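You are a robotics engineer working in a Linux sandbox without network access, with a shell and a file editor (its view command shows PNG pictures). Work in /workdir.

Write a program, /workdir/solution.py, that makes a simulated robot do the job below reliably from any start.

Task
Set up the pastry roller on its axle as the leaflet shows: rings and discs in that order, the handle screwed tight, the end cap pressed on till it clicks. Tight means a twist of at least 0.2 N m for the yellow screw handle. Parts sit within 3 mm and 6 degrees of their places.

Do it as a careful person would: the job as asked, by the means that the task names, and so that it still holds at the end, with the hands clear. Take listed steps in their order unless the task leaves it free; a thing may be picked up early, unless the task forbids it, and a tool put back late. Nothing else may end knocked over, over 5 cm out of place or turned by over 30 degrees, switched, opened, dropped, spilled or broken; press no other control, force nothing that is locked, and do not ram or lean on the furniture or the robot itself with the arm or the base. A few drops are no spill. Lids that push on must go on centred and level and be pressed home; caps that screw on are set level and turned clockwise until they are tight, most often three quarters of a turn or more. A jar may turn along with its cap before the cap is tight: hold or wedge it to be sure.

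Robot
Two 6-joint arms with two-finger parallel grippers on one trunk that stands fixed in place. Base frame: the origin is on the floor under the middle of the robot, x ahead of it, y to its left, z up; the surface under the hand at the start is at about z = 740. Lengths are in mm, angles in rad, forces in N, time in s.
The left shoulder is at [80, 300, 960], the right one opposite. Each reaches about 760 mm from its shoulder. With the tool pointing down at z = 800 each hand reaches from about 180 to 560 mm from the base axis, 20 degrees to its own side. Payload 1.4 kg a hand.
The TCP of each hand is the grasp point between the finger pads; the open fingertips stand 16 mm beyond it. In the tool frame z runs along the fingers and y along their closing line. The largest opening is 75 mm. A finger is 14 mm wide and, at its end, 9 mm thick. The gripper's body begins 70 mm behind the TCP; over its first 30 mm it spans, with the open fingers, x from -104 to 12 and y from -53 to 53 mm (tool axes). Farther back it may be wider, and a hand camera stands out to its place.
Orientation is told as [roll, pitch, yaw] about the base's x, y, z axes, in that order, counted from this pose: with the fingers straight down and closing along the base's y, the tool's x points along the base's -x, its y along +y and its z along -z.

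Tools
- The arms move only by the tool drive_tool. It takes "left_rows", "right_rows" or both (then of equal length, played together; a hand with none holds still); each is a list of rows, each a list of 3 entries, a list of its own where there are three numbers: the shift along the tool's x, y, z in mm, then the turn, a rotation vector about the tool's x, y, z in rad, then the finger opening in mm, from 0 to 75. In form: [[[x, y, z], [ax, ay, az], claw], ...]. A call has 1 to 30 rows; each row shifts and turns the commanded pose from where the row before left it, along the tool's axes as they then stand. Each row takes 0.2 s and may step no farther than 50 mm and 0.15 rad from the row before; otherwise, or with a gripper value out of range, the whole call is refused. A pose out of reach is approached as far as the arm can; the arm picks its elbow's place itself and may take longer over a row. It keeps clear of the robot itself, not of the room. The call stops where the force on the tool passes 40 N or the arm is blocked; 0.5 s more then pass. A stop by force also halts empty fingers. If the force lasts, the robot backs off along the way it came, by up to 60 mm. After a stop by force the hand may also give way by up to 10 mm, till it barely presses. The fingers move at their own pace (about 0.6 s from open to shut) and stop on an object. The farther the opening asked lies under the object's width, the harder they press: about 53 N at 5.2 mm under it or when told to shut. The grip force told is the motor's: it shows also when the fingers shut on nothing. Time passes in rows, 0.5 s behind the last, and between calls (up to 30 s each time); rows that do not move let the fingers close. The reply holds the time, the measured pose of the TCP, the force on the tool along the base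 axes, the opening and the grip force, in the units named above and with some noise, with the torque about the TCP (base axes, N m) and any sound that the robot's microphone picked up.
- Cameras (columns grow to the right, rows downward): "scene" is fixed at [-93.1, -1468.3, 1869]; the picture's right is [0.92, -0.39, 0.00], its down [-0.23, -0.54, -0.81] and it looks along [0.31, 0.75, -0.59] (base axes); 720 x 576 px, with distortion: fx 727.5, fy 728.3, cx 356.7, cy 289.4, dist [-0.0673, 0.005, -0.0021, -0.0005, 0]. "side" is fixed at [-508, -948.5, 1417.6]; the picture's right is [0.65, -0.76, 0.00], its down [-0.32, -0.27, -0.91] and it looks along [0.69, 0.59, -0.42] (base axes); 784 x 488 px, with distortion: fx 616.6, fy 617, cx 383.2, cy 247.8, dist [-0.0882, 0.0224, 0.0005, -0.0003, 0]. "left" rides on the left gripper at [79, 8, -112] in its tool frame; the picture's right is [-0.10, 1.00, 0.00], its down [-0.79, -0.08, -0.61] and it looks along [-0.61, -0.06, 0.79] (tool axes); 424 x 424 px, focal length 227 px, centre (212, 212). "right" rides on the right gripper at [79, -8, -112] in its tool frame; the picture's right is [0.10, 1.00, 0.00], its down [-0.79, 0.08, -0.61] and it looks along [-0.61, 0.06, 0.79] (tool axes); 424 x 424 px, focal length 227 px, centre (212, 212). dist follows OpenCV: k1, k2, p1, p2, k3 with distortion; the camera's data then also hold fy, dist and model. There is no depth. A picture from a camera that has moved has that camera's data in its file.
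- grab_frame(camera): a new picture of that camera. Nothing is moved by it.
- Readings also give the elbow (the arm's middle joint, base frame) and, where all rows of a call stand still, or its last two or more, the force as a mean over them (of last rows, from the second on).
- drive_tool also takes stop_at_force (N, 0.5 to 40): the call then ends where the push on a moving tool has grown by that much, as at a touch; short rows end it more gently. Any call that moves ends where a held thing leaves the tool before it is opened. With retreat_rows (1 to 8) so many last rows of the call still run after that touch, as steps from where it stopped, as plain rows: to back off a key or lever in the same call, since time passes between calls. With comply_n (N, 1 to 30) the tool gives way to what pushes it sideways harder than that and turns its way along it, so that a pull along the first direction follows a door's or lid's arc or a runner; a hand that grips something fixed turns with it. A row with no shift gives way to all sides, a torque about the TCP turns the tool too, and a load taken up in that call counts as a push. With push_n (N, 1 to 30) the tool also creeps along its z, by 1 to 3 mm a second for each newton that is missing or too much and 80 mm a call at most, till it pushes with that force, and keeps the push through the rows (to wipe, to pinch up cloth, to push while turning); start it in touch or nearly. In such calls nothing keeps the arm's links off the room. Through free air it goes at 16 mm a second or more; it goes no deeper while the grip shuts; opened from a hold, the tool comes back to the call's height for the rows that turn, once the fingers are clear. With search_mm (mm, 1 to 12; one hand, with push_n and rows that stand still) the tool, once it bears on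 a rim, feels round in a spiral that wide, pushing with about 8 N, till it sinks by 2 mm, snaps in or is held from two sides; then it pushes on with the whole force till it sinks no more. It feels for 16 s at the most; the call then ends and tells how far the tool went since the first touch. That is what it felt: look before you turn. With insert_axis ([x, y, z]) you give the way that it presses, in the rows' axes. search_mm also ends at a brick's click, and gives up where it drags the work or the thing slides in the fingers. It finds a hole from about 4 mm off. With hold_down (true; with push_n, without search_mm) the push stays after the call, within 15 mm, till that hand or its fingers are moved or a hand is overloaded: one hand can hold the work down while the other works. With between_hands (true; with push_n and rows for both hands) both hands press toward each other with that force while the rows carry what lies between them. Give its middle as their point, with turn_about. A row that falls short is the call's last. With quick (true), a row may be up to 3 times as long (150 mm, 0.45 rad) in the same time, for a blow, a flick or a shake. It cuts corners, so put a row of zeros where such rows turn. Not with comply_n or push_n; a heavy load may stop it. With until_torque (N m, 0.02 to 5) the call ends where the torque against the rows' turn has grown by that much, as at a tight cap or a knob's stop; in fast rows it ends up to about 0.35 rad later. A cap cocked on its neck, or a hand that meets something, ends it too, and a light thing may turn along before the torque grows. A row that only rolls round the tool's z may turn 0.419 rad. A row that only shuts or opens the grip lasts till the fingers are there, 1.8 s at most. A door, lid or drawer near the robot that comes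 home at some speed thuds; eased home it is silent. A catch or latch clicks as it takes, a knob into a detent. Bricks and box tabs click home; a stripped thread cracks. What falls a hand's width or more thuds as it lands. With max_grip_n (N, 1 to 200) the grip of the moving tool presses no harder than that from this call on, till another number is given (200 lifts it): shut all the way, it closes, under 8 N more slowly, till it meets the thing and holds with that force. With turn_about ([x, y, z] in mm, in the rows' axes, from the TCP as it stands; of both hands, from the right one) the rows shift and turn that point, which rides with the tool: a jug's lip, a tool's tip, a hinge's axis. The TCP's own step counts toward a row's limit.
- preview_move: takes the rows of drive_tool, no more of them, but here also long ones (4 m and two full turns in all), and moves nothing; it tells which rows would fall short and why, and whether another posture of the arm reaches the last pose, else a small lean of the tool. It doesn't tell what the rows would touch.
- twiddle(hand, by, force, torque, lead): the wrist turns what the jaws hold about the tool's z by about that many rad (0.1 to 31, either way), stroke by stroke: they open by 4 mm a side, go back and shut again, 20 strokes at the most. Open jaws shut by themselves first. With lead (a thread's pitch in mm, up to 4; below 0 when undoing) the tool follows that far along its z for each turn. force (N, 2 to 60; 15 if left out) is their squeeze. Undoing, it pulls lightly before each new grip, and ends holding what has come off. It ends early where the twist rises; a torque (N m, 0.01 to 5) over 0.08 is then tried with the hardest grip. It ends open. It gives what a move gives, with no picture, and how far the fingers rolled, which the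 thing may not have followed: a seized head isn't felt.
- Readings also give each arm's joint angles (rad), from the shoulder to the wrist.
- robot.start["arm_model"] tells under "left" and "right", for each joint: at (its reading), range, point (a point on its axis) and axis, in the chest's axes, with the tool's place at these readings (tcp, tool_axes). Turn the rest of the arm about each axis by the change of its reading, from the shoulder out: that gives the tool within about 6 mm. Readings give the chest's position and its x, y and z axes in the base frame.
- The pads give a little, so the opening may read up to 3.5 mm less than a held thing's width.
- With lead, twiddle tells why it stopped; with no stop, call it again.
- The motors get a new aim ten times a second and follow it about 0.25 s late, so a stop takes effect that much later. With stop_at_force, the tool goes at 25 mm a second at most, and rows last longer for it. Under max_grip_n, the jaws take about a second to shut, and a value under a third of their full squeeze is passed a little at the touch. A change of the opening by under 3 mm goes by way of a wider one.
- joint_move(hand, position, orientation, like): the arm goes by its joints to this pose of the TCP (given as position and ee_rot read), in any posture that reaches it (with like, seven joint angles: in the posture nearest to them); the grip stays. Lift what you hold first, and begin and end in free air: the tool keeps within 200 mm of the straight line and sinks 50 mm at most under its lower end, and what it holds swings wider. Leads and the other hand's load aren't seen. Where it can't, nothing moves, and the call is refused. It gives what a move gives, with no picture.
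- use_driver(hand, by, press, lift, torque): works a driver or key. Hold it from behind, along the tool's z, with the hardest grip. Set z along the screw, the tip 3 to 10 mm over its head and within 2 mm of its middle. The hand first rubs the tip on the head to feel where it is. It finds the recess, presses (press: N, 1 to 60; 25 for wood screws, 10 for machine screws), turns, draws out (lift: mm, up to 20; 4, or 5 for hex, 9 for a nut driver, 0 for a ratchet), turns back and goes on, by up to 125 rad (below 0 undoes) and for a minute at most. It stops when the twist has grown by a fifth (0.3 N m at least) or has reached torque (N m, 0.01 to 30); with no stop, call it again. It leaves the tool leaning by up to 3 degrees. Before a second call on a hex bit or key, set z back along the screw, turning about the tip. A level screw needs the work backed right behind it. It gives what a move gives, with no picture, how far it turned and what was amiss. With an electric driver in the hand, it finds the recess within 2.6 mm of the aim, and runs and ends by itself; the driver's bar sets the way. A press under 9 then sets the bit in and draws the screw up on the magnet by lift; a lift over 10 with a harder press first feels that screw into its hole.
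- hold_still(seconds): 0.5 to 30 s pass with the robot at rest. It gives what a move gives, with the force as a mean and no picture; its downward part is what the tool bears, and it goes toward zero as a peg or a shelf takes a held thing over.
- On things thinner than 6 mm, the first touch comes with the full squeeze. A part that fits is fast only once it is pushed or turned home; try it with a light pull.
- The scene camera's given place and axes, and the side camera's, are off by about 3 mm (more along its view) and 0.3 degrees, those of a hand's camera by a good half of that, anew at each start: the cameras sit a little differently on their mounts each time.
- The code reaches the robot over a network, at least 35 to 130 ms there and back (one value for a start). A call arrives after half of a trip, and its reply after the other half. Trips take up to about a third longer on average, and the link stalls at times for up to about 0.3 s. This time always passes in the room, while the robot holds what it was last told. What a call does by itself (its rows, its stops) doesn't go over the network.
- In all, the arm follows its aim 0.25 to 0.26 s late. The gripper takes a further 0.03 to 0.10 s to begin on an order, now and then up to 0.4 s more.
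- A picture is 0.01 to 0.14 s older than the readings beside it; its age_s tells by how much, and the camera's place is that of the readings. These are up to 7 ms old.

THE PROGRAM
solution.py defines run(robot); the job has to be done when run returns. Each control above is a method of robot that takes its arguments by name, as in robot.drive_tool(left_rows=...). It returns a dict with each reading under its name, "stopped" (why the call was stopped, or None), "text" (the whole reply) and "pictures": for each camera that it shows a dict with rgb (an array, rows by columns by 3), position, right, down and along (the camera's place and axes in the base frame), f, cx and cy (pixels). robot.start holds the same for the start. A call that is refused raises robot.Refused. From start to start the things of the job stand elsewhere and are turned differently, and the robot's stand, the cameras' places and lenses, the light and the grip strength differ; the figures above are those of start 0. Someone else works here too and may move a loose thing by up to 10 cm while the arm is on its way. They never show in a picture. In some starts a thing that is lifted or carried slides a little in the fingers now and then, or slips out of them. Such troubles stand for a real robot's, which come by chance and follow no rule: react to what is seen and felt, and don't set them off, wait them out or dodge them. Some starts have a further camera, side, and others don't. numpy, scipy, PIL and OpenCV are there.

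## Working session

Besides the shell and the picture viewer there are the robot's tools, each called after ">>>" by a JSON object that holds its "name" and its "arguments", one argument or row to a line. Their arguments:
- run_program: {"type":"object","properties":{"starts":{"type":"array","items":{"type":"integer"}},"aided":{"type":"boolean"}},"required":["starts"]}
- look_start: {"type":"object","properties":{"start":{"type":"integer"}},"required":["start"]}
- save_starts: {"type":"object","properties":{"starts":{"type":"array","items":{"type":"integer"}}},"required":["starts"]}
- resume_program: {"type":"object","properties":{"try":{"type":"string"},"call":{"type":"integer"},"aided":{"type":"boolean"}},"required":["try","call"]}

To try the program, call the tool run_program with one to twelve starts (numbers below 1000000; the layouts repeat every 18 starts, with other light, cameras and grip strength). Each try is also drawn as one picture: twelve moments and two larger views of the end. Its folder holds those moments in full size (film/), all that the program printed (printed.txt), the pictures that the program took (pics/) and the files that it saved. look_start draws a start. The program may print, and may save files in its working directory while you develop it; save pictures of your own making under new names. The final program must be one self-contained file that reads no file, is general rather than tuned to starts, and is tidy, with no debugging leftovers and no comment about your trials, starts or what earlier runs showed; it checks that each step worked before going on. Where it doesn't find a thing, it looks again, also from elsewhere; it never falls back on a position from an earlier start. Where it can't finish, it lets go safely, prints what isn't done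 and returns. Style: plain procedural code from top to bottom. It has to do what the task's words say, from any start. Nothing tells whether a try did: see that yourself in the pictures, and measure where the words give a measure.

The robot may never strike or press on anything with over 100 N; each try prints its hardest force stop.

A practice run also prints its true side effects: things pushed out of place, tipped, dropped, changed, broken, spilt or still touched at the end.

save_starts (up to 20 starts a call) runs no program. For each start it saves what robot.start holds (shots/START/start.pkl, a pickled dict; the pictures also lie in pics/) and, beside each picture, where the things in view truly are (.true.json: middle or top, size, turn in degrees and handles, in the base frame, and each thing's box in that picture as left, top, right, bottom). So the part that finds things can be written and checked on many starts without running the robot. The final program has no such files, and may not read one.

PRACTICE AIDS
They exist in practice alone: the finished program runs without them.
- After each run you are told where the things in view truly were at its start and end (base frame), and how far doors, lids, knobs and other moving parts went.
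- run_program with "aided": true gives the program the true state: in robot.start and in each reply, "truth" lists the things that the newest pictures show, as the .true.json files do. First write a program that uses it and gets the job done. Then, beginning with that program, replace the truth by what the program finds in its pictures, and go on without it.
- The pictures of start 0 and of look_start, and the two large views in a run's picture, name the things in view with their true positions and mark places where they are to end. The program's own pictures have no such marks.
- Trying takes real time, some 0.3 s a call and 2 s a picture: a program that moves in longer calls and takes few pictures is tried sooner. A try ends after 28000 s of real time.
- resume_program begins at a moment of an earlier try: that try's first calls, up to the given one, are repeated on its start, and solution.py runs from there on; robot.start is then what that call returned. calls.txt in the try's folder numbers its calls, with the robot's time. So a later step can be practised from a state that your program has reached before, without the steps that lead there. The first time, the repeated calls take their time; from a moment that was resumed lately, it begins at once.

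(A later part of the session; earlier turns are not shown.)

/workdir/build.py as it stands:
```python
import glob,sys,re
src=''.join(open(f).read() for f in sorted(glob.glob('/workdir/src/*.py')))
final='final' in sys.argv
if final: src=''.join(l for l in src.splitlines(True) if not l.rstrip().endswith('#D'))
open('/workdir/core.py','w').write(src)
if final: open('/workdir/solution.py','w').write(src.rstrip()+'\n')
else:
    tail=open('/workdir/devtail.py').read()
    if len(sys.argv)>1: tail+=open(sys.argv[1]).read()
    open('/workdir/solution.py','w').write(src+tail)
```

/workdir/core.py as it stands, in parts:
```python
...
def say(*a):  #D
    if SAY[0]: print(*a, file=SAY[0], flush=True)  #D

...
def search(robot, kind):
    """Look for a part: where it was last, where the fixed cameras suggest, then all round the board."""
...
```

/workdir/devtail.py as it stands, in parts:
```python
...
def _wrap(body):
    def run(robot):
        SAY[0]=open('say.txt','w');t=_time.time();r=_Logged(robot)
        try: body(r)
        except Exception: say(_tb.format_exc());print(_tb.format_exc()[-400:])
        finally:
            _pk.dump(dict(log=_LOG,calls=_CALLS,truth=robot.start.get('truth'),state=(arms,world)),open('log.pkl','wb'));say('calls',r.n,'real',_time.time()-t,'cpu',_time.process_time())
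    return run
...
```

```bash
cd /workdir; cat src/e_looking.py src/g_screwing.py src/h_job.py
```

```text
# ---------------------------------------------------------------- looking with the hands

def place_camera(hand, view):
    """Put a hand's view where the arm model has it, with the hand and its load in the foreground."""
    arm = arms[hand]
    view["p"], view["R"] = camera_pose(hand, view["q"], view["play"], arm["errors"])
    p, R, _ = forward(hand, link_angles(view["q"], view["play"], arm["errors"]), arm["errors"])
    near = finger_pair(FINGER, arm["width"]) + [PALM]
    if arm["held"]:
        held = arm["held"]
        near.append(held["p"] + drum(RADIUS[held["kind"]] + 1, -1, HEIGHT[held["kind"]] + 1) @ held["R"].T)
    view["in_front"] = [p + points @ R.T for points in near]
    return view


def photograph(robot, hand):
    view = develop(robot.grab_frame(camera=hand)["pictures"][hand], hand)
    place, axes = arms[hand]["told"]
    R = view["R"] @ axes.T
    view.update(q=inverse(hand, view["p"] - R @ place, R, AS_READ), play=arms[hand]["play"])
    return place_camera(hand, view)


def from_the_tool(hand, view):
    """The same view in the tool's own frame."""
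    return {**view, "p": arms[hand]["camera"][0], "R": arms[hand]["camera"][1], "in_front": []}


def find_fingertips(hand, views):
    """Correct the camera's place on the hand by where it sees the open fingertips."""
    tips = [new_thing("fingertips", [0, 0, 0])]
    fits = [align(from_the_tool(hand, view), tips, [0.0], [2, 2, 2, 0, 0, 0], (), (8, 5, 3, 2)) for view in views]
    best = max(fits, key=lambda fit: fit[2][0])[0]
    arms[hand]["camera"] = best["p"], best["R"]


def turn_onto_board(view):
    """Turn a roughly placed camera until the board lies where the picture shows it."""
    board, steps = world["board"], np.linspace(-1, 1, 9)
    square = np.array([[x, y, 0] for x in steps for y in steps])
    rim = square[abs(square).max(1) == 1]
    inner, outer = 108 * square + BOARD_TOP * UP, np.vstack([140 * rim, 160 * rim])
    wood = cv2.blur(view["masks"]["wood"] + view["masks"]["yellow"] - view["masks"]["table"], (5, 5))
    nods, rolls = np.arange(-0.22, 0.23, 0.02), np.arange(-0.15, 0.16, 0.05)
    turns = np.array([rotation(view["R"] @ [a, b, c]) for a in nods for b in nods for c in rolls])
    inner, outer = (sample(wood, project(view, (board["p"] + points @ board["R"].T - view["p"]) @ turns + view["p"]))
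                    for points in (inner, outer))
    return {**view, "R": turns[np.argmax(inner.mean(1) - 0.7 * outer.mean(1))] @ view["R"]}


def refit_arm(hand):
    """Fit the arm's errors, and the axle's place, to all camera poses that its pictures have shown."""
    arm = arms[hand]
    q, play, p, R, axle, weights = map(np.array, zip(*arm["sightings"]))
    anchor = world["axle"]["p"][:2] if "axle" in world else np.zeros(2)

    def misfit(x):
        model_p, model_R = camera_pose(hand, q, play, x[2:] * ERROR_SPREAD)
        miss = np.c_[model_p - p, rotation_vector(model_R @ np.swapaxes(R, 1, 2)), anchor + 10 * x[:2] - axle]
        return np.r_[turned(weights, miss).ravel(), x]

    x = least_squares(misfit, np.r_[0, 0, arm["errors"] / ERROR_SPREAD], loss="soft_l1", f_scale=2, max_nfev=12).x
    say("  refit", len(q), misfit(x)[8 * len(q) - 8:8 * len(q)], "rms %.2f" % misfit(x)[:-26].std())  #D
    arm["errors"] = x[2:] * ERROR_SPREAD
    if "axle" in world:
        world["axle"] = {**world["axle"], "p": np.r_[anchor + 10 * x[:2], TABLE_Z]}


def take_bearing(hand, view):
    """Measure the camera's pose on the board, the pegs' parts and the axle, and learn the arm's errors from it."""
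    count = len(arms[hand]["sightings"])
    if count < 3:
        guess = align(turn_onto_board(view), [world["board"]], [0.0], [20] * 3 + [0.08] * 3, (), (16, 12, 8, 6, 4))[0]
        spread, reaches = [15] * 3 + [0.05] * 3, (4, 3, 2, 2)
    else:
        guess, spread, reaches = view, [5] * 3 + [0.02] * 3, (8, 5, 3, 2, 2) if count < 7 else (4, 3, 2)
    things, spreads, others = [world["board"]], [0.0], list(world["stack"])
    if "axle" in world:
        things.append(world["axle"])
        spreads.append([6, 6, 0, 0, 0, 0])
    for part in world["parts"]:
        peg = pegs()[np.argmin(norm(pegs() - part["p"]))]
        if part["level"] and norm(peg - part["p"]) < 4 and part["kind"] == "disc" and "disc" not in world["moved"]:
            things.append({**part, "p": peg})
            spreads.append([0.2, 0.2, 0, 0, 0, 0.03])
        else:
            others.append(part)
    seen, fitted, shares, covariance = align(guess, things, spreads, spread, others, reaches)
    say("  bearing", hand, seen["p"] - view["p"], rotation_vector(seen["R"] @ view["R"].T) * 57.3, shares)  #D
    if shares[0] < 0.25 and (count < 3 or shares.max() < 0.6):
        return False
    chosen = np.r_[0:6, 12, 13] if "axle" in world else np.r_[0:8]
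    noise = covariance[np.ix_(chosen, chosen)] * 2 + np.diag([0.35] * 3 + [0.0015] * 3 + [0.2] * 2) ** 2
    weights = np.linalg.inv(np.linalg.cholesky(noise))
    axle = fitted[1]["p"][:2] if "axle" in world else np.zeros(2)
    weights[6:] *= "axle" in world and shares[1] > 0.3
    arms[hand]["sightings"].append((view["q"], view["play"], seen["p"], seen["R"], axle, weights))
    refit_arm(hand)
    place_camera(hand, view)
    return True


def find_axle(views):
    """The axle as the yellow collar and rod that fit best in several views at once."""
    best = (0.3, None)
    for view in views:
        for _, p in spot(view, "axle", TABLE_Z)[:3]:
            axle, shares = new_thing("axle", p), []
            for other, spread in zip([view] + views, [8] + [2] * len(views)):
                _, (axle,), (share,), _ = align(other, [axle], [[spread, spread, 0, 0, 0, 0]])
                shares.append(share)
            score = np.mean(sorted(shares[1:])[-3:])
            say("  axle?", axle["p"], np.array(shares))  #D
            if score > best[0]:
                best = (score, axle)
    return best[1]


def outward(hand, p):
    """The heading from an arm's shoulder to a place."""
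    return np.arctan2(p[1] - 300 * SIDE[hand], p[0] - 60)


def viewpoints(hand, target, near, far, count=900):
    """Free postures from which the hand's camera has the target in the upper half of its picture."""
    arm, draw = arms[hand], np.random.default_rng(len(arms[hand]["sightings"])).uniform
    R = attitude(outward(hand, target) + draw(-1, 1, count), draw(-0.15, 0.75, count))
    rays = np.c_[draw(-0.3, 0.3, count), draw(-0.5, -0.15, count), np.ones(count)]
    rays *= (draw(near, far, count) / norm(rays))[:, None]
    q = inverse(hand, target - turned(R, arm["camera"][0] + rays @ arm["camera"][1].T), R, arm["errors"])
    return q[clearance(hand, q, 75, floor=TABLE_Z + 40) > usual_margin(hand) + 4]


def look_at(robot, hand, target, near, far, unlike=()):
    """Take a picture of a place from a posture that is near at hand, or else unlike the given ones."""
    options = viewpoints(hand, target, near, far)
    merit = -norm(options - arms[hand]["q"])
    if len(unlike):
        merit = 0.2 * merit + norm((options[:, None] - np.array(unlike)) * [2, 1.5, 1.5, 1, 1, 0.7]).min(1)
    for goal in options[np.argsort(-merit)[:4]]:
        if travel(robot, hand, goal):
            view = photograph(robot, hand)
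            if len(arms[hand]["sightings"]) == 0:
                find_fingertips(hand, [view])
            take_bearing(hand, view)
            return view
    return None


def calibrate(robot, hand):
    """Learn where the hand truly is from pictures of the board and the axle, and find the parts on the way."""
    arm, views = arms[hand], []

    def look(target, near, far):
        view = look_at(robot, hand, target, near, far, [view["q"] for view in views])
        views.extend([view] if view else [])

    for attempt in range(24):
        if len(arm["sightings"]) >= 4:
            for view in views:
                place_camera(hand, view)
            axle = world.get("axle") or find_axle(views)
            if axle:
                world["axle"] = axle
                break
        aside = 170 * heading(np.float64(2.4 * attempt)) * (len(arm["sightings"]) >= 4)
        look(world["board"]["p"] + aside, 330, 560)
    else:
        raise Unfinished(f"the {hand} hand's camera does not find the board and the axle")
    find_fingertips(hand, views)
    refit_arm(hand)
    for view in views:
        update_parts(place_camera(hand, view))
    for _ in range(4):
        look(world["board"]["p"], 190, 300)
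        look((world["axle"]["p"] + 0.4 * world["board"]["p"]) / 1.4 + 30 * UP, 240, 380)
        for view in views[-2:]:
            update_parts(place_camera(hand, view))


def swing(robot, hand, place, R, step=0.11, **options):
    """Turn the hand about the upright axis through a place, until it has these tool axes."""
    turn = rotation_vector(R @ tool_pose(hand)[1].T)[2]
    axes = about(2, np.linspace(-turn, 0, int(abs(turn) / step) + 2)[1:]) @ R
    return trace(robot, hand, place - axes @ arms[hand]["held"]["p"], axes, **options)


def twist_borne(robot, hand, place):
    """The torque that the gripped handle sets against a small, steady clockwise turn of the hand's aim."""
    axes = about(2, -np.minimum(0.025 * np.arange(1, 8), 0.1)) @ tool_pose(hand)[1]
    trace(robot, hand, place - axes @ arms[hand]["held"]["p"], axes, push=0)
    torque = arms[hand]["torque"][2]
    glide(robot, hand, *tool_pose(hand), push=0)
    return torque


def screw_on(robot, hand, p, R):
    """Start the held handle on the thread, then turn it stroke by stroke until it is tight."""
    arm, tip = arms[hand], entry_of("handle")
    _, first, last = widest_stroke(hand, arm["held"])
    stroke = np.pi / 3 if first is None else first - last
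    ahead = about(2, -stroke) @ R
    sink(robot, hand, p - 8 * UP, R, (2, 4))
    place = np.r_[tip[:2], in_base(hand)["p"][2]]
    cocked = swing(robot, hand, place, ahead, push=4, until_torque=0.4)["stopped"]
    friction = [arm["torque"][2]]
    say("  thread", cocked, in_base(hand)["p"] - tip, arm["force"], arm["torque"])  #D
    if cocked or not check_hold(hand, photograph(robot, hand)) or in_base(hand)["p"][2] > tip[2] - 3.5:
        swing(robot, hand, place, about(2, 0.1) @ R, push=0)
        return False
    place = next_seat() + 4 * UP
    for _ in range(int(10 * 2 * np.pi / stroke)):
        set_claw(robot, hand, open_for("handle"))
        swing(robot, hand, place, R)
        settle(robot, hand, place - R @ arm["held"]["p"], R, across=1.2, upright=2.5)
        set_claw(robot, hand, 0)
        if not gripping(hand):
            return False
        for _ in range(4):
            if not swing(robot, hand, place, ahead, push=4, until_torque=0.3)["stopped"]:
                friction.append(arm["torque"][2])
                say("  stroke", len(friction), in_base(hand)["p"] - place, arm["force"], arm["torque"], arm["width"])  #D
                break
            twist = twist_borne(robot, hand, place) - np.median(friction)
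            say("  twist", twist, np.median(friction))  #D
            if twist > TIGHT:
                return True
    let_go(robot, hand)
    raise Unfinished("the screw handle does not get tight")


def press_on(robot, hand, p, R):
    """Set the held cap on the handle's spigot and press harder and harder until it clicks."""
    world["heard"] = ""
    if not sink(robot, hand, p - 7 * UP, R, (2, 4)):
        return False
    seat = np.r_[p[:2], tool_pose(hand)[0][2]]
    for force in (10, 15, 20, 25, 30):
        trace(robot, hand, np.array([seat] * 5), np.array([R] * 5), push=force)
        say("  press", force, tool_pose(hand)[0] - p, arms[hand]["force"], world["heard"])  #D
        clicked = "snap" in world["heard"] or "click" in world["heard"]
        if clicked:
            break
    trace(robot, hand, np.array([seat] * 3), np.array([R] * 3), push=0)
    return clicked


def put_on(robot, hand):
    """Take the held part to the axle and fit it. Where that fails the hand backs off, still holding what it has."""
    kind = arms[hand]["held"]["kind"]
    merit, yaw = onto_axle(hand, arms[hand]["held"])
    pose = line_up(robot, hand, entry_of(kind), yaw) if merit > -50 else None
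    if pose is None:
        return False
    if {"handle": screw_on, "cap": press_on}.get(kind, slide_on)(robot, hand, *pose):
        return True
    glide(robot, hand, pose[0] + 22 * UP, pose[1], step=6, push=0)
    return False


def seat_of(kind):
    return next_seat() - SPIGOT * UP * (kind == "cap")


def on_the_axle(view, kind):
    """The best fit of a part of this kind on the axle, anywhere from its seat up to where it enters."""
    seat, fits = seat_of(kind), []
    for rise in np.arange(0, entry_of(kind)[2] - seat[2] + 3, 4):
        part, share = fit_thing(view, new_thing(kind, seat + rise * UP), [1, 1, 2, 0.02, 0.02, 0.1], fixtures(), (3, 2))
        part = fit_closely(view, part, [1, 1, 1, 0.02, 0.02, 0.1], fixtures())
        fits.append({**part, "score": min(part["score"], share + 0.3), "level": False})
        if fits[0]["score"] > 0.75:
            break
    best = max(fits, key=lambda fit: fit["score"])
    say("  on axle", kind, best["p"] - seat, best["R"][:, 2], "%.2f" % best["score"], len(fits))  #D
    return best


def check_seat(robot, hand, kind, view):
    """Whether a part has reached its seat, by up to three views. One that hangs at the tip counts as loose again."""
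    fits, views = [], [view] if view else []
    for attempt in range(3):
        if len(views) <= len(fits):
            view = look_at(robot, hand, seat_of(kind), 190, 300, [view["q"] for view in views])
            views += [view] if view else []
        fits += [on_the_axle(view, kind) for view in views[len(fits):]]
        if fits and fits[-1]["score"] > 0.55 and fits[-1]["p"][2] < seat_of(kind)[2] + 3:
            world["stack"].append({**fits[-1], "p": seat_of(kind), "R": swing_to(UP, fits[-1]["R"][:, 2]) @ fits[-1]["R"]})
            world["wanted"].remove(kind)
            return True
    best = max(fits, key=lambda fit: fit["score"], default={"score": 0})
    if best["score"] > 0.7:
        if kind == "handle" or best["p"][2] < entry_of(kind)[2] - 25:
            raise Unfinished(f"the {NAMES[kind]} is stuck short of its seat")
        world["parts"].append(best)
    return False


def mount(robot, kind):
    """Put the next part on the roller and see that it sits in its place."""
    for _ in range(6):
        hand = fetch(robot, kind)
        if put_on(robot, hand):
            let_go(robot, hand)
            if check_seat(robot, hand, kind, photograph(robot, hand)):
                return
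        else:
            put_aside(robot, hand)
            if kind in ORDER and is_missing(kind) and check_seat(robot, hand, kind, None):
                return
    raise Unfinished(f"the {NAMES[kind]} does not go on")



# ---------------------------------------------------------------- the job

def survey(robot):
    """Find the board and the leaflet in the fixed cameras, then the axle and all parts with a hand's camera."""
    world.clear()
    world.update({"parts": [], "stack": [], "wanted": ORDER + ["handle", "cap"], "moved": set(), "last seen": {},
                  "at work": None, "heard": "", "bare": np.zeros(TABLE_GRID.shape[:2], bool),
                  "fixed cameras": [name for name in robot.start["pictures"] if name not in SIDE]})
    for hand in SIDE:
        meet_arm(robot.start, hand)
    view = develop(robot.start["pictures"]["scene"], "scene")
    world["board"] = find_board(view)[1]
    world["leaflet"] = find_leaflet(view)[1]
    mark_bare(view)
    ready(robot, "right")
    for kind in HEIGHT:
        if is_missing(kind):
            search(robot, kind)
    for p in world["parts"]: say(p["kind"], p["p"], "%.2f" % p["score"], p["level"])  #D


def stand_back(robot):
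    """Set down what a hand still holds and take both arms clear of the work."""
    for hand in SIDE:
        try:
            if arms[hand]["held"]:
                put_aside(robot, hand)
            if "from clutter" in world and not arms[hand]["held"]:
                park(robot, hand)
        except (Unfinished, robot.Refused) as trouble:
            print(f"The {hand} arm stays where it is: {trouble}.")


def run(robot):
    try:
        survey(robot)
        for kind in ORDER + ["handle", "cap"]:
            _save("a_%d" % len(world["stack"]), robot)  #D
            mount(robot, kind)
        print("The roller is set up.")
    except (Unfinished, robot.Refused) as trouble:
        say(_tb.format_exc())  #D
        print(f"Not finished: {trouble}. Still to go on: {', '.join(NAMES[kind] for kind in world['wanted'])}.")
    stand_back(robot)
```

```bash
cd /workdir; cat src/f_handling.py
```

```text
# ---------------------------------------------------------------- picking up

PAD = np.array([0.0, 0.0, 3.0])
GRIP_HEIGHT = {"white": 5, "disc": 5, "orange": 9, "green": 9, "blue": 9, "handle": 36, "cap": 8}
GRIP_WIDTH = {"white": 56, "disc": 52, "orange": 48, "green": 48, "blue": 48, "handle": 24, "cap": 28}
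TILTS = np.radians([-20, -10, 0, 10, 20, 25, 30, 35, 40, 45, 50])


def swing_to(axis, start=UP):
    """The least rotation that takes the start direction to this axis."""
    cross = np.cross(start, axis)
    return rotation(cross / np.sinc(np.arctan2(norm(cross), start @ axis) / np.pi))


def open_for(kind):
    return min(75, GRIP_WIDTH[kind] + 20)


def grasp_pose(part, yaw, tilt):
    """The tool pose that takes a part across its axis, with the fingertips just clear of the ground."""
    axis = part["R"][:, 2]
    R = swing_to(axis) @ attitude(yaw, tilt)
    tips = (np.array([[x, y, 16] for x in (-6, 7) for y in (-0.5, 0.5)]) * [1, GRIP_WIDTH[part["kind"]] + 6, 1] - PAD)
    tips = part["p"] + tips @ np.swapaxes(R, -1, -2)
    height = np.maximum(GRIP_HEIGHT[part["kind"]], (ground_at(tips) + 1.5 - tips[..., 2]).max(-1) / axis[2])
    return part["p"] + height[..., None] * axis - R @ PAD, R


def in_tool(part, p, R):
    return {"kind": part["kind"], "p": (part["p"] - p) @ R, "R": R.T @ part["R"]}


def in_base(hand):
    (p, R), held = tool_pose(hand), arms[hand]["held"]
    return {"kind": held["kind"], "p": p + R @ held["p"], "R": R @ held["R"]}


def carry_pose(held, place, yaw):
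    """The tool pose, heading along yaw, that has the held part upright at this place."""
    level = attitude(0.0, np.arctan2(-held["R"][0, 2], -held["R"][2, 2]))
    R = about(2, yaw) @ swing_to(UP, level @ held["R"][:, 2]) @ level
    return place - R @ held["p"], R


def next_seat():
    """Where the next part of the roller belongs."""
    return world["axle"]["p"] + (AXLE_SEAT + sum(HEIGHT[part["kind"]] for part in world["stack"])) * UP


def entry_of(kind):
    """Where a part's underside first meets what it goes onto."""
    return next_seat() if kind == "cap" else world["axle"]["p"] + AXLE_TIP * UP


def best_carry(hand, held, places, skip=None):
    """The heading from which the held part is best brought to all these places: (merit, yaw)."""
    turns = np.radians(np.arange(-80, 81, 10))
    yaws, room = outward(hand, places[0]) + turns, 15
    for place in places:
        q = inverse(hand, *carry_pose(held, place, yaws), arms[hand]["errors"])
        room = np.minimum(room, clearance(hand, q, GRIP_WIDTH[held["kind"]] + 8, None, skip))
    merit = np.where(room > 0, 0.5 * room - 4 * turns ** 2, -99)
    return merit.max(), yaws[np.argmax(merit)]


def widest_stroke(hand, held):
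    """The widest clockwise stroke of the handle, in whole sixths of a turn: (merit, first heading, last heading)."""
    yaws, room = outward(hand, next_seat()) + np.radians(np.arange(-100, 101, 5)), 99
    for place in (entry_of("handle") + 22 * UP, entry_of("handle") - 13 * UP):
        q = inverse(hand, *carry_pose(held, place, yaws), arms[hand]["errors"])
        room = np.minimum(room, clearance(hand, q, open_for("handle"), slack=0.1))
    for steps in (24, 12):
        starts = [k for k in range(steps, len(yaws)) if room[k - steps:k + 1].min() > 4]
        if starts:
            first = starts[len(starts) // 2]
            return steps - 20 + min(len(starts), 3), yaws[first], yaws[first - steps]
    return -99, None, None


def onto_axle(hand, held):
    """How well, and from which heading, the held part can be put on the axle; the merit is -99 if not at all."""
    kind = held["kind"]
    if kind == "handle":
        return widest_stroke(hand, held)[:2]
    return best_carry(hand, held, [entry_of(kind) + 22 * UP, entry_of(kind) - (7 if kind == "cap" else 14) * UP])


def grasp_options(hand, part, skip=None):
    """Ways for a hand to take a part, best first: (merit, yaw, tilt)."""
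    kind, ahead = part["kind"], outward(hand, part["p"])
    own = swing_to(part["R"][:, 2]).T @ part["R"]
    step = SYMMETRY.get(kind, np.pi / 12)
    first = wrap(np.arctan2(own[1, 0], own[0, 0]) + (kind == "disc") * step / 2 - ahead, step) * (kind in SYMMETRY)
    turns = first + step * np.arange(-7, 8)
    turn, tilt = (grid.ravel() for grid in np.meshgrid(turns[abs(turns) < 1.8], TILTS))
    p, R = grasp_pose(part, ahead + turn, tilt)
    room = np.min([clearance(hand, inverse(hand, p + up * UP, R, arms[hand]["errors"]), open_for(kind), None, skip or part)
                   for up in (0, 20, 45)], 0)
    bite = (HEIGHT[kind] - 3.5 * (kind == "disc") - (p + R @ PAD - part["p"]) @ part["R"][:, 2]
            + 13 * np.cos(tilt) + 7 * np.sin(tilt))
    merit = np.minimum(room, 10) - 3 * turn ** 2 + np.minimum(bite, 9) - 12 * abs(tilt - 0.55)
    return sorted(zip(merit[room > 1], (ahead + turn)[room > 1], tilt[room > 1]), reverse=True)


def plan_direct(hand, part, skip=None):
    """The best grasp with which this hand can also put the part on the axle: (merit, yaw, tilt) or None."""
    kind, plans = part["kind"], {}
    for merit, yaw, tilt in grasp_options(hand, part, skip):
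        if tilt not in plans:
            held = in_tool(part, *grasp_pose(part, yaw, tilt))
            plans[tilt] = (merit + onto_axle(hand, held)[0], yaw, tilt)
    return max((plan for plan in plans.values() if plan[0] > -50), default=None)


def free_places(kind, skip=None):
    """Empty pegs, or for the handle and the cap empty cells between them."""
    board = world["board"]
    cells = np.array([[x, y, 0] for x in (-1, 1) for y in (-1, 1)]) * PEG_PITCH / 2 + BOARD_TOP * UP
    return [place for place in (pegs() if kind in ORDER else board["p"] + cells @ board["R"].T)
            if all(norm((other["p"] - place)[:2]) > RADIUS[kind] + RADIUS[other["kind"]] + 8
                   for other in world["parts"] if other is not skip)]


def ease_from(kind, place, skip=None):
    """How well a part could be taken from this place straight to the axle; -99 if not at all."""
    plans = [plan_direct(hand, new_thing(kind, place), skip) for hand in SIDE]
    return max((plan[0] for plan in plans if plan), default=-99)


def plan_relay(part):
    """How to bring a part to a place on the board from where it can go on the axle: (hand, yaw, tilt, place)."""
    onward = [(ease_from(part["kind"], place, part), place) for place in free_places(part["kind"], part)]
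    best = (-50, None)
    for hand in SIDE:
        tried = set()
        for merit, yaw, tilt in grasp_options(hand, part):
            if tilt not in tried:
                tried.add(tilt)
                held = in_tool(part, *grasp_pose(part, yaw, tilt))
                for further, place in onward:
                    total = merit + further + best_carry(hand, held, [place, place + 30 * UP], part)[0]
                    total += 8 * bool(arms[hand]["sightings"])
                    if total > best[0]:
                        best = (total, (hand, yaw, tilt, place))
    return best[1]


def plan(part):
    """The hand and grasp for a part and, where it cannot go straight on the axle, a place to set it down first."""
    direct = [(found[0] + 8 * bool(arms[hand]["sightings"]), hand, *found[1:])
              for hand in SIDE if (found := plan_direct(hand, part))]
    return (*max(direct)[1:], None) if direct else plan_relay(part)


def ready(robot, hand):
    """Get the other arm out of the way, and this one fit for work."""
    other = "left" if hand == "right" else "right"
    if world["at work"] != hand and not park(robot, other):
        raise Unfinished(f"the {other} arm cannot be moved out of the way")
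    world["at work"] = hand
    if not arms[hand]["sightings"]:
        calibrate(robot, hand)


def go_to(robot, hand, p, R):
    return travel(robot, hand, inverse(hand, p, R, arms[hand]["errors"]))


def forget(part):
    world["parts"] = [other for other in world["parts"] if other is not part]


def draw_back(robot, hand):
    """Take the empty hand up or back, whichever has more room."""
    arm, (p, R) = arms[hand], tool_pose(hand)
    ways = np.array([45 * UP, 30 * UP - 30 * R[:, 2], -55 * R[:, 2]])
    room = clearance(hand, inverse(hand, p + ways, np.array([R] * 3), arm["errors"]), arm["claw"], slack=0.0)
    if room.max() > -99:
        glide(robot, hand, p + ways[np.argmax(room)], R)


def let_go(robot, hand):
    arm = arms[hand]
    set_claw(robot, hand, open_for(arm["held"]["kind"]) if arm["held"] else 75)
    arm["held"] = None
    draw_back(robot, hand)


def gripping(hand):
    """Whether the fingers stand as wide as the part that they should hold."""
    arm = arms[hand]
    return bool(arm["held"]) and abs(arm["width"] - GRIP_WIDTH[arm["held"]["kind"]] + 3) < 9


def check_hold(hand, view):
    """Whether the part is still in the fingers; notes how it now sits there."""
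    if not gripping(hand):
        return False
    held, view = arms[hand]["held"], from_the_tool(hand, view)
    best = fit_closely(view, held, [0.7, 0.5, 0.7, 0.01, 0.01, 0.05], (), (2, 2))
    kept = best["score"]
    if kept < 0.9:
        for x, z, lean in ((0, 0, 0), (-4, 2, 0), (4, -2, 0), (3, 5, 0), (-3, -5, 0), (0, 0, 0.25), (0, 0, -0.25)):
            for turn in (0, SYMMETRY[held["kind"]] / 2) if held["kind"] in SYMMETRY else (0,):
                guess = nudged({**held, "R": held["R"] @ about(2, turn)}, np.array([x, 0, z, 0, lean, 0]))
                slid = fit_closely(view, guess, [3, 0.7, 3, 0.02, 0.1, 0.1], (), (5, 3, 2, 2))
                if slid["score"] > max(best["score"], kept + 0.06):
                    best = slid
    say("  hold", held["p"], best["p"] - held["p"], best["R"][:, 2] - held["R"][:, 2], "%.2f %.2f" % (kept, best["score"]), arms[hand]["width"])  #D
    arms[hand]["held"] = best
    return True


def confirm(robot, hand, part):
    """Look at a part from close by and bring the list of parts up to date. True if it lies as it was seen."""
    view = photograph(robot, hand)
    take_bearing(hand, view)
    seen = examine(view, part, fixtures() + [other for other in world["parts"] if other is not part])
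    say("  seen", part["kind"], seen["p"], seen["p"] - part["p"], seen["R"][:, 2], "%.2f" % seen["score"], seen["level"], seen["dbg"])  #D
    same = norm(seen["p"] - part["p"]) < 10 and norm(seen["R"][:, 2] - part["R"][:, 2]) < 0.15
    forget(part)
    if seen["score"] > 0.55:
        part.update(seen, score=1.2)
        world["parts"].append(part)
    update_parts(view)
    return same and seen["score"] > 0.55


def pick(robot, hand, part, yaw, tilt):
    """Take a part. False if it is no longer as it was seen, or the fingers did not get it."""
    arm, kind, before = arms[hand], part["kind"], part["R"]
    p, R = grasp_pose(part, yaw, tilt)
    arm["claw"] = open_for(kind)
    if not (go_to(robot, hand, p + 45 * UP, R) and confirm(robot, hand, part)):
        return False
    if kind in SYMMETRY:
        yaw += wrap(rotation_vector(part["R"] @ before.T)[2], SYMMETRY[kind])
    p, R = grasp_pose(part, yaw, tilt)
    glide(robot, hand, p + (HEIGHT[kind] / 4 + 14) * UP, R)
    glide(robot, hand, p + 2 * UP, R, step=6)
    settle(robot, hand, p, R, across=1.5)
    set_claw(robot, hand, 0)
    arm["held"] = in_tool(part, *tool_pose(hand))
    arm["held"]["p"][1] = -HEIGHT[kind] / 2 * arm["held"]["R"][1, 2]
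    forget(part)
    say("  grip", arm["width"], tool_pose(hand)[0] - p)  #D
    if gripping(hand):
        glide(robot, hand, p + 14 * UP, R, step=5, push=0)
        glide(robot, hand, p + 40 * UP, R)
    return check_hold(hand, photograph(robot, hand))


def line_up(robot, hand, place, yaw):
    """Bring the held part to just over a place. Gives the tool pose that has it at that place, or None."""
    arm = arms[hand]
    if not go_to(robot, hand, *carry_pose(arm["held"], place + 22 * UP, yaw)):
        return None
    for gap in (10, 4):
        view = photograph(robot, hand)
        if not check_hold(hand, view):
            return None
        if gap == 10:
            take_bearing(hand, view)
        p, R = carry_pose(arm["held"], place, yaw)
        glide(robot, hand, p + gap * UP, R, step=6)
    settle(robot, hand, p + 4 * UP, R)
    return (p, R) if gripping(hand) else None


def stir(robot, hand, p, R, radii, push):
    """Feel round in widening circles, bearing down lightly, until the held part sinks in."""
    rest = tool_pose(hand)[0][2]
    for radius in radii:
        places = np.r_[p[:2], rest] + np.vstack([circle(radius, 0, 12), np.zeros((1, 3))])
        trace(robot, hand, places, np.array([R] * len(places)), push=push)
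        say("  stir", radius, tool_pose(hand)[0] - p, arms[hand]["force"])  #D
        if tool_pose(hand)[0][2] < rest - 3:
            return True
    return False


def sink(robot, hand, p, R, radii):
    """Lower the held part to this pose over a rim that it may catch on."""
    glide(robot, hand, p, R, step=3, push=0)
    say("  sink", tool_pose(hand)[0] - p, arms[hand]["force"])  #D
    return tool_pose(hand)[0][2] < p[2] + 4 or stir(robot, hand, p, R, radii, 4)


def set_down(robot, hand, place):
    """Put the held part on a peg or on the board. False if it cannot be brought there."""
    arm = arms[hand]
    kind = arm["held"]["kind"]
    merit, yaw = best_carry(hand, arm["held"], [place, place + 30 * UP])
    pose = line_up(robot, hand, place + 8 * UP, yaw) if merit > -50 else None
    if pose is None:
        return False
    p, R = pose
    fingertips = p[2] + 16 * R[2, 2] - 7 * abs(R[2, 0])
    sink(robot, hand, p - min(7.5, fingertips - TABLE_Z - BOARD_TOP - 1) * UP, R, (2, 4))
    world["parts"].append({**new_thing(kind, place), "score": 0.6, "level": True})
    world["moved"].add(kind)
    let_go(robot, hand)
    return True


def put_aside(robot, hand):
    """Free the hand: set what it holds down on the board, or just open it if the part is gone."""
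    arm = arms[hand]
    if gripping(hand):
        for place in sorted(free_places(arm["held"]["kind"]), key=lambda place: norm(place - tool_pose(hand)[0])):
            if not gripping(hand) or set_down(robot, hand, place):
                break
    if arm["held"] and not gripping(hand):
        world["last seen"][arm["held"]["kind"]] = np.r_[tool_pose(hand)[0][:2], TABLE_Z]
        let_go(robot, hand)


# ---------------------------------------------------------------- parts that are missing or out of reach

def is_missing(kind):
    return sum(part["kind"] == kind for part in world["parts"]) < world["wanted"].count(kind)


def look_over(robot, place):
    """Look at a place on the table with whichever hand can, and list the parts there."""
    for hand in sorted(SIDE, key=lambda hand: hand != world["at work"]):
        if len(viewpoints(hand, place, 240, 430)):
            ready(robot, hand)
            arms[hand]["claw"] = 75
            view = look_at(robot, hand, place, 240, 430)
            if view:
                return update_parts(view)


def hints(robot, kind):
    """Places where the fixed cameras show something like this part that is not yet accounted for."""
    park(robot, world["at work"])
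    found = []
    for camera in world["fixed cameras"]:
        view = develop(robot.grab_frame(camera=camera)["pictures"][camera], camera)
        found += spot(view, kind, TABLE_Z + BOARD_TOP, fixtures())[:4]
    return [p for _, p in sorted(found, key=lambda hint: -hint[0])
            if all(norm((part["p"] - p)[:2]) > 30 for part in world["parts"])]


def search(robot, kind):
    """Look for a part: where it was last, where the fixed cameras suggest, then all round the board."""
    def visit(places):
        for place in places:
            if is_missing(kind):
                say(" SEARCH", kind, place)  #D
                look_over(robot, place)

    visit([world["last seen"].pop(kind)] if kind in world["last seen"] else [])
    visit(hints(robot, kind) if is_missing(kind) else [])
    around = np.vstack([np.zeros(3), circle(200, 0, 6), circle(340, 0, 8)]) + world["board"]["p"]
    visit(around[in_workspace(around)])
    if not any(part["kind"] == kind for part in world["parts"]):
        raise Unfinished(f"the {NAMES[kind]} is not to be found")


def slides_freely(part, pull):
    """Whether a part can slide this far over the table without meeting anything."""
    way = part["p"] + np.linspace(0.2, 1, 9)[:, None] * pull
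    room = [beyond_board(way), outside(abs(from_stand(way)[:, :2]) - STAND[:2]), before_leaflet(way),
            on_map(world["from clutter"], way) * on_map(world["bare"], way)]
    room += [norm((way - other["p"])[:, :2]) - RADIUS[other["kind"]] for other in world["parts"] if other is not part]
    return np.min(room) > RADIUS[part["kind"]] + 3


def hooked(part, R):
    """The TCP's place when a corner of the shut fingertips rests in a ring's hole."""
    return part["p"] + max(HEIGHT[part["kind"]] - 6, 4) * UP - R @ FINGERTIP[0]


def plan_drag(part):
    """How a fingertip can draw a ring to where it can be gripped: (hand, tool axes, pull) or None."""
    pulls = [pull for length in (30, 50, 75, 100) for pull in circle(length, 0, 20) if slides_freely(part, pull)]
    gains = [max([-99] + [option[0] for hand in SIDE for option in grasp_options(hand, moved, part)[:1]])
             for moved in (new_thing(part["kind"], part["p"] + pull) for pull in pulls)]
    turn, tilt, roll = (grid.ravel() for grid in np.meshgrid(np.arange(-1.2, 1.3, 0.15), np.arange(0.3, 1.1, 0.08),
                                                             np.arange(-0.6, 0.7, 0.15)))
    best = (-30, None)
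    for hand in SIDE:
        R = attitude(outward(hand, part["p"]) + turn, tilt) @ about(2, roll)

        def room(shift, axes):
            q = inverse(hand, hooked(part, axes) + shift, axes, arms[hand]["errors"])
            return clearance(hand, q, 0, None, part, slack=0.03)

        R = R[np.minimum(room(0 * UP, R), room(45 * UP, R)) > 1]
        for gain, pull in zip(gains, pulls) if len(R) else []:
            least = np.min([room(shift, R) for shift in (0 * UP, pull / 2, pull, pull + 30 * UP)], 0)
            merit = np.where(least > 1, gain + np.minimum(least, 12) - 10 * abs(R[:, 2, 1]) - norm(pull) / 25, -99)
            if merit.max() > best[0]:
                best = (merit.max(), (hand, R[np.argmax(merit)], pull))
                world['dbg'] = (gain, least[np.argmax(merit)])  #D
    return best[1]


def drag(robot, part):
    """Draw a ring that no hand can grip to a better place, with a fingertip in its hole."""
    way = plan_drag(part) if part["kind"] in ORDER else None
    if way is None:
        raise Unfinished(f"the {NAMES[part['kind']]} lies out of reach")
    hand, R, pull = way
    say("DRAG", hand, part["p"], pull, R[:, 2], R[2, 1])  #D
    if hand != world["at work"]:
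        return ready(robot, hand)
    arms[hand]["claw"] = 60
    if not (go_to(robot, hand, hooked(part, R) + 45 * UP, R) and confirm(robot, hand, part)):
        return
    set_claw(robot, hand, 0, force=10)
    p = hooked(part, R)
    glide(robot, hand, p + 12 * UP, R)
    settle(robot, hand, p + 12 * UP, R, across=1.5, upright=3)
    glide(robot, hand, p, R, step=4, push=3)
    say("  hooked", tool_pose(hand)[0] - p, arms[hand]["force"])  #D
    glide(robot, hand, p + pull, R, step=4, push=3)
    say("  drawn", tool_pose(hand)[0] - p - pull, arms[hand]["force"])  #D
    glide(robot, hand, p + pull + 40 * UP, R, step=8)
    part["p"] = world["last seen"][part["kind"]] = part["p"] + pull
    set_claw(robot, hand, 60)
    confirm(robot, hand, part)


def fetch(robot, kind):
    """Get a part of this kind into a hand that can put it on the axle; gives that hand."""
    for _ in range(10):
        if is_missing(kind):
            search(robot, kind)
        options = [(plan(part), part) for part in world["parts"] if part["kind"] == kind]
        way, part = min(options, key=lambda option: 2 if option[0] is None else option[0][3] is not None)
        world["last seen"][kind] = part["p"]
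        say("PLAN", kind, part["p"], way)  #D
        if way is None:
            drag(robot, part)
            continue
        hand, yaw, tilt, place = way
        if hand != world["at work"]:
            ready(robot, hand)
        elif pick(robot, hand, part, yaw, tilt):
            if place is None:
                return hand
            set_down(robot, hand, place)
        put_aside(robot, hand)
    raise Unfinished(f"the {NAMES[kind]} cannot be picked up")


# ---------------------------------------------------------------- putting parts on

def slide_on(robot, hand, p, R):
    """Thread the held ring or disc on the axle and take it down as far as the hand has room."""
    tip = entry_of(arms[hand]["held"]["kind"])
    past_shoulder = min(24, tip[2] - next_seat()[2] - 2)
    if not (sink(robot, hand, p - 8 * UP, R, (2, 4, 6))
            and sink(robot, hand, p - past_shoulder * UP, R, (1.5, 2.5, 3.5))):
        return False
    fingertips = p[2] + 16 * R[2, 2] - 7 * abs(R[2, 0])
    deepest = min(min(fingertips, tip[2]) - next_seat()[2] - 2, ((tip - p) @ R[:, 2] + 58) / -R[2, 2])
    if deepest > 26:
        glide(robot, hand, p - deepest * UP, R, step=8, push=0, stop_at_force=20)
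    say("  down", deepest, tool_pose(hand)[0] - p, arms[hand]["force"])  #D
    return True
```

```bash
cd /workdir; ls runs | tail -30; cat lg.sh; grep -n -B6 -A14 "out of reach" runs/015_start19/say.txt | cut -c1-420 | head -90
```

```text
002_start1
003_start0
004_start0
004_start15
004_start8
005_start2
006_start0
007_start0
008_start0
008_start3
009_start3
010_start0
010_start1
010_start15
010_start3
011_start0
012_start0
013_start0
014_start0
015_start19
015_start20
015_start22
015_start25
015_start26
015_start27
016_start26
#!/bin/bash
# lg.sh run [from-pattern]
grep -v "NOTE \[.left_mean force[^']*., .right_mean force[^']*.\]$\|bearing\|refit\|travel\|\] picture\|axle?\|SAVED" runs/$1/say.txt | cut -c1-${2:-150} | sed 's/  */ /g' | awk '/settle/{n++;l=$0;next}{if(n)print " settle x" n substr(l,8);n=0;print}'
457- [337] picture left
458-  hold [19.92 -0.46 31.14] [ 0.1   0.36 -0.14] [ 0.   -0.01 -0.  ] 0.77 0.77 22.7
459-   settle [2.67 1.76 1.73]
460-   settle [1.64 1.2  0.8 ]
461-   settle [ 0.42 -0.66 -2.22]
462-  stroke 2 [-1.24 -0.4  -4.9 ] [-5.7  3.6  0.2] [-0.06 -0.12  0.04] 23.4
463: [344] NOTE ["left hand out of reach, approached as far as the arm can: row 1 (row 1: the arm can't take that pose from this posture; short by 0.0 mm and 0.052 rad)"]
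464-   settle [-2.15  1.56  1.85]
465-   settle [-2.24  1.32 -2.8 ]
466-   settle [-2.35  1.24 -4.72]
467-   settle [-3.3   0.86 -8.4 ]
468-   settle [ -1.49   2.9  -11.69]
469-   settle [ -2.     1.84 -13.71]
470-   settle [ -1.31   1.64 -16.53]
471-   settle [ -1.82   2.15 -14.8 ]
472- SEARCH handle [460.35 -69.9  740.  ]
473-  travel left 1 22.0 [410.48 -44.03 926.13]
474- [359] picture left
475-  bearing left [2.16 4.53 2.08] [-1.04  0.42 -0.32] [0.93 0.36]
476-  refit 25 [-0.65 -2.58  0.09  2.54  0.01  0.9  -0.74 -2.65] rms 1.18
477-  travel left 2 22.0 [ 219.01  448.42 1069.87]
```

```bash
cd /workdir; grep -h "NOTE" runs/015_start*/say.txt runs/016*/say.txt | grep -v "heard" | cut -c1-330 | sed -e 's/\[[0-9]*\]//' | sort | uniq -c | sort -rn | head -40; ls runs/015_start19; sed -n 330,345p runs/015_start19/calls.txt | cut -c1-300
```

```text
      3   NOTE ["left hand out of reach, approached as far as the arm can: row 1 (row 1: the arm can't take that pose from this posture; short by 0.0 mm and 0.07 rad)"]
      2   NOTE ["left hand out of reach, approached as far as the arm can: row 1 (row 1: the arm can't take that pose from this posture; short by 0.0 mm and 0.052 rad)"]
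      1   NOTE ['the right forearm leant on something, up to 6 N']
      1   NOTE ['the right forearm leant on something, up to 4 N']
      1   NOTE ['the right forearm leant on something, up to 12 N']
      1   NOTE ['stopped in row 5 (left hand): the torque grew by the amount asked; the commanded pose is now the measured one']
      1   NOTE ['stopped in row 4 (right hand): the torque grew by the amount asked; the commanded pose is now the measured one']
      1   NOTE ['stopped in row 3 (right hand): the torque grew by the amount asked; the commanded pose is now the measured one']
      1   NOTE ['stopped in row 3 (left hand): the torque grew by the amount asked; the commanded pose is now the measured one']
      1   NOTE ["right hand out of reach, approached as far as the arm can: row 1 (row 1: the arm can't take that pose from this posture; short by 0.0 mm and 0.052 rad)"]
      1   NOTE ["left hand out of reach, approached as far as the arm can: row 10 (row 10: the arm would meet the robot's body; short by 7.0 mm and 0.0 rad)"]
a_0.pkl
a_1.pkl
a_2.pkl
a_3.pkl
a_4.pkl
a_5.pkl
a_6.pkl
a_7.pkl
a_8.pkl
a_9.pkl
calls.txt
film
film.png
log.pkl
pics
printed.txt
say.txt
solution.py
330 573.9 s drive_tool
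331 574.6 s drive_tool
332 575.4 s drive_tool
333 576.2 s drive_tool
334 576.9 s drive_tool
335 578.5 s drive_tool
336 581.3 s drive_tool
337 581.3 s grab_frame
338 583.6 s drive_tool
339 586.1 s drive_tool
340 586.9 s drive_tool
341 587.7 s drive_tool
342 588.8 s drive_tool
343 591.4 s drive_tool
344 592.8 s drive_tool
345 595.4 s drive_tool
```

```bash
cd /workdir; for r in 015_start20 015_start26; do grep -n -B5 -A6 "can't take" runs/$r/say.txt | cut -c1-110 ; done; python3 - <<'E'
import re
for r in ('015_start19','015_start20','015_start26'):
    ns=[int(re.search(r'\[(\d+)\]',l).group(1)) for l in open('/workdir/runs/%s/say.txt'%r) if "can't take" in l]
    C=[l.split() for l in open('/workdir/runs/%s/calls.txt'%r)]
    C={int(c[0]):(float(c[1]),c[3]) for c in C if c[0].isdigit()}
    for n in ns: print(r,n,[(k,round(C[k][0]-C[k-1][0],1),C[k][1][:4]) for k in range(n-4,n+4)])
E
head -3 runs/015_start19/calls.txt; diff <(sed -n '/^def follow/,/^def eased/p' runs/015_start19/solution.py) <(sed -n '/^def follow/,/^def eased/p' core.py);  diff <(sed -n '/^def screw_on/,/^def press_on/p' runs/015_start19/solution.py) <(sed -n '/^def screw_on/,/^def press_on/p' core.py)
```

```text
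409- [290] picture left
410-  hold [34.25 -0.26 32.62] [-0.01  0.11  0.17] [ 0. -0. -0.] 0.89 0.89 22.9
411-   settle [2.13 0.04 1.35]
412-   settle [ 1.16 -0.2   1.42]
413-  stroke 2 [-0.3   0.05  0.35] [-0.9  1.1  2.8] [0.11 0.11 0.09] 22.8
414: [296] NOTE ["left hand out of reach, approached as far as the arm can: row 1 (row 1: the arm can't take t
415-   settle [-0.51  1.91  0.36]
416-   settle [-1.48  1.39 -3.67]
417-   settle [-1.67  0.45 -7.93]
418-   settle [ -0.93   0.37 -11.79]
419-   settle [ -1.     0.57 -15.29]
420-   settle [ -1.6    1.32 -20.77]
--
434-   settle [-0.55  2.61  3.83]
435-   settle [-1.31 -0.55 -0.34]
436-   settle [-1.5  -0.35 -0.16]
437-   settle [0.1  0.81 0.06]
438-  stroke 5 [ 2.09  2.56 -1.1 ] [-6.   3.2  2.4] [0.2  0.04 0.07] 25.9
439: [328] NOTE ["left hand out of reach, approached as far as the arm can: row 1 (row 1: the arm can't take t
440-   settle [ 0.06 -0.09  0.27]
441-  stroke 6 [-0.46 -2.78 -1.51] [-4.5  2.   3.1] [0.08 0.17 0.06] 25.6
442: [332] NOTE ["left hand out of reach, approached as far as the arm can: row 1 (row 1: the arm can't take t
443-   settle [-0.02  1.43 -4.84]
444-   settle [-0.28  2.72 -9.85]
445-   settle [ -1.27   2.51 -12.28]
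446-   settle [ -2.16   0.67 -16.54]
447-   settle [ -2.84   1.08 -22.67]
448-   settle [ -1.21   2.59 -26.57]
449-   settle [  2.51   0.41 -35.87]
450-   settle [  3.51  -3.71 -36.41]
451: [344] NOTE ["left hand out of reach, approached as far as the arm can: row 1 (row 1: the arm can't take t
452- SEARCH handle [ 507.05 -115.58  740.  ]
453-  travel left 2 22.0 [419.66 -90.86 863.58]
454- [347] picture left
455-  bearing left [-4.21  1.32  3.92] [-0.88 -0.19  0.14] [0.  0.6]
456-  travel left 2 22.0 [ 213.01  438.57 1067.38]
457- [350] picture scene
209-   settle [ 0.63 -1.26 -1.  ]
210-   settle [-0.15  0.69  0.29]
211-  sink [1.86 3.01 5.41] [-3.4 -3.8  3.8]
212-  stir 2 [2.31 2.47 5.46] [2.8 2.  4.5]
213-  stir 4 [3.04 3.2  6.68] [2.  0.6 4.6]
214: [151] NOTE ["right hand out of reach, approached as far as the arm can: row 1 (row 1: the arm can't take 
215-PLAN white [389.78  34.39 756.  ] ('right', np.float64(1.3159450137331716), np.float64(0.5235987755982988)
216-  travel right 1 22.0 [389.4   32.94 811.86]
217- [154] picture right
218-  bearing right [ 7.17  1.64 -0.98] [0.04 0.63 0.88] [0.78 0.   0.   0.67 0.53 0.65]
219-  refit 24 [-10.67  -4.52  -2.39   1.41   1.03  -1.08   0.     0.  ] rms 2.36
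220-  seen white [390.22  37.4  756.  ] [0.44 3.01 0.  ] [0. 0. 1.] 0.96 True [0.89 0.5  0.96]
015_start19 344 [(340, 0.8, 'driv'), (341, 0.8, 'driv'), (342, 1.1, 'driv'), (343, 2.6, 'driv'), (344, 1.4, 'driv'), (345, 2.6, 'driv'), (346, 0.7, 'driv'), (347, 0.8, 'driv')]
015_start20 296 [(292, 2.7, 'driv'), (293, 0.8, 'driv'), (294, 1.4, 'driv'), (295, 2.6, 'driv'), (296, 1.5, 'driv'), (297, 2.6, 'driv'), (298, 1.0, 'driv'), (299, 0.9, 'driv')]
015_start20 328 [(324, 0.8, 'driv'), (325, 0.9, 'driv'), (326, 1.2, 'driv'), (327, 2.6, 'driv'), (328, 1.5, 'driv'), (329, 2.8, 'driv'), (330, 1.2, 'driv'), (331, 2.8, 'driv')]
015_start20 332 [(328, 1.5, 'driv'), (329, 2.8, 'driv'), (330, 1.2, 'driv'), (331, 2.8, 'driv'), (332, 1.5, 'driv'), (333, 2.6, 'driv'), (334, 1.0, 'driv'), (335, 1.0, 'driv')]
015_start20 344 [(340, 1.2, 'driv'), (341, 1.4, 'driv'), (342, 5.9, 'driv'), (343, 3.0, 'driv'), (344, 1.6, 'driv'), (345, 1.9, 'driv'), (346, 4.2, 'driv'), (347, 0.1, 'grab')]
015_start26 151 [(147, 0.8, 'driv'), (148, 1.4, 'driv'), (149, 3.2, 'driv'), (150, 3.2, 'driv'), (151, 1.8, 'driv'), (152, 1.6, 'driv'), (153, 2.6, 'driv'), (154, 0.1, 'grab')]
1 8.1 s drive_tool
2 10.8 s drive_tool
3 10.8 s grab_frame
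```

```bash
cd /workdir; cat > x6.py <<'E'

def body(robot):
    def show(tag,r):
        say(tag,[l for l in r['text'].split('\n') if l and not l.startswith('right') and not l.startswith('chest') and not l.startswith('truth')])
    show('start',robot.start)
    Z=[0,0,0]
    for rows in ([[Z,Z,0.0]],[[Z,Z,44.0]],[[Z,Z,44.0]]*2,[[[0.1,0,0],Z,44.0]],[[Z,[0,0,0.01],44.0]],[[[0,0,-2],Z,0.0]]):
        show('preview %s'%rows,robot.preview_move(left_rows=rows))
    show('open',robot.drive_tool(left_rows=[[Z,Z,44.0]]*2,max_grip_n=200))
    show('again',robot.drive_tool(left_rows=[[Z,Z,44.0]]*2,max_grip_n=200))
    show('again',robot.drive_tool(left_rows=[[[0,0,-0.1],Z,44.0]]*2))
run=_wrap(body)
E
python3 build.py x6.py
```

```text
(no output)
```

>>> {"name": "resume_program", "arguments": {
  "try": "015_start19",
  "call": 343
}}

```text
start 19: the program ran to its end; ended at 594 s after 9 calls; force stops 0; side effects: none; picture: runs/017_start19/film.png
truly, at the start (base frame, mm): white guide ring middle [414.0, 55.0, 761.0], turned -41.0 degrees; yellow fluted disc middle [228.0, 104.0, 761.0], turned -41.0 degrees; orange ribbed ring middle [443.0, 287.0, 749.0], turned 53.0 degrees; yellow fluted disc middle [349.0, 111.0, 761.0], turned -41.0 degrees; green dotted ring middle [336.0, -60.0, 754.0], turned -30.0 degrees; yellow fluted disc middle [471.0, 119.0, 761.0], turned -41.0 degrees; blue grooved ring middle [528.0, 233.0, 749.0], turned -140.0 degrees; yellow fluted disc middle [292.0, 47.0, 761.0], turned -41.0 degrees; white guide ring middle [341.0, 233.0, 761.0], turned -41.0 degrees; yellow screw handle middle [588.0, 70.0, 772.0], turned -118.0 degrees; black end cap middle [660.0, 45.0, 749.0], turned 178.0 degrees; wooden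 peg board middle [349.0, 111.0, 751.0], turned -41.0 degrees; roller axle middle [474.0, -66.0, 844.0], turned -45.0 degrees; brown cocoa cookie middle [175.0, 331.0, 757.0], turned -45.0 degrees; yellow pineapple cookie middle [129.0, 284.0, 757.0], turned -45.0 degrees; long cookie tray middle [152.0, 354.0, 744.0], turned -45.0 degrees
truly, at the end (base frame, mm): white guide ring middle [474.0, -67.0, 904.0], turned -50.0 degrees; yellow fluted disc middle [474.0, -67.0, 894.0], turned -109.0 degrees; orange ribbed ring middle [474.0, -67.0, 843.0], turned 12.0 degrees; yellow fluted disc middle [474.0, -67.0, 829.0], turned -78.0 degrees; green dotted ring middle [473.0, -158.0, 749.0], turned 149.0 degrees; yellow fluted disc middle [474.0, -67.0, 857.0], turned -89.0 degrees; blue grooved ring middle [474.0, -67.0, 880.0], turned 138.0 degrees; yellow fluted disc middle [474.0, -67.0, 866.0], turned 1.0 degrees; white guide ring middle [474.0, -67.0, 819.0], turned -106.0 degrees; yellow screw handle middle [474.0, -66.0, 967.0], turned 80.0 degrees; black end cap middle [660.0, 45.0, 749.0], turned 178.0 degrees; roller axle middle [474.0, -66.0, 844.0], turned -48.0 degrees; wooden peg board middle [346.0, 112.0, 751.0], turned -41.0 degrees; leaflet middle [615.0, 344.0, 873.0], turned -46.0 degrees
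```

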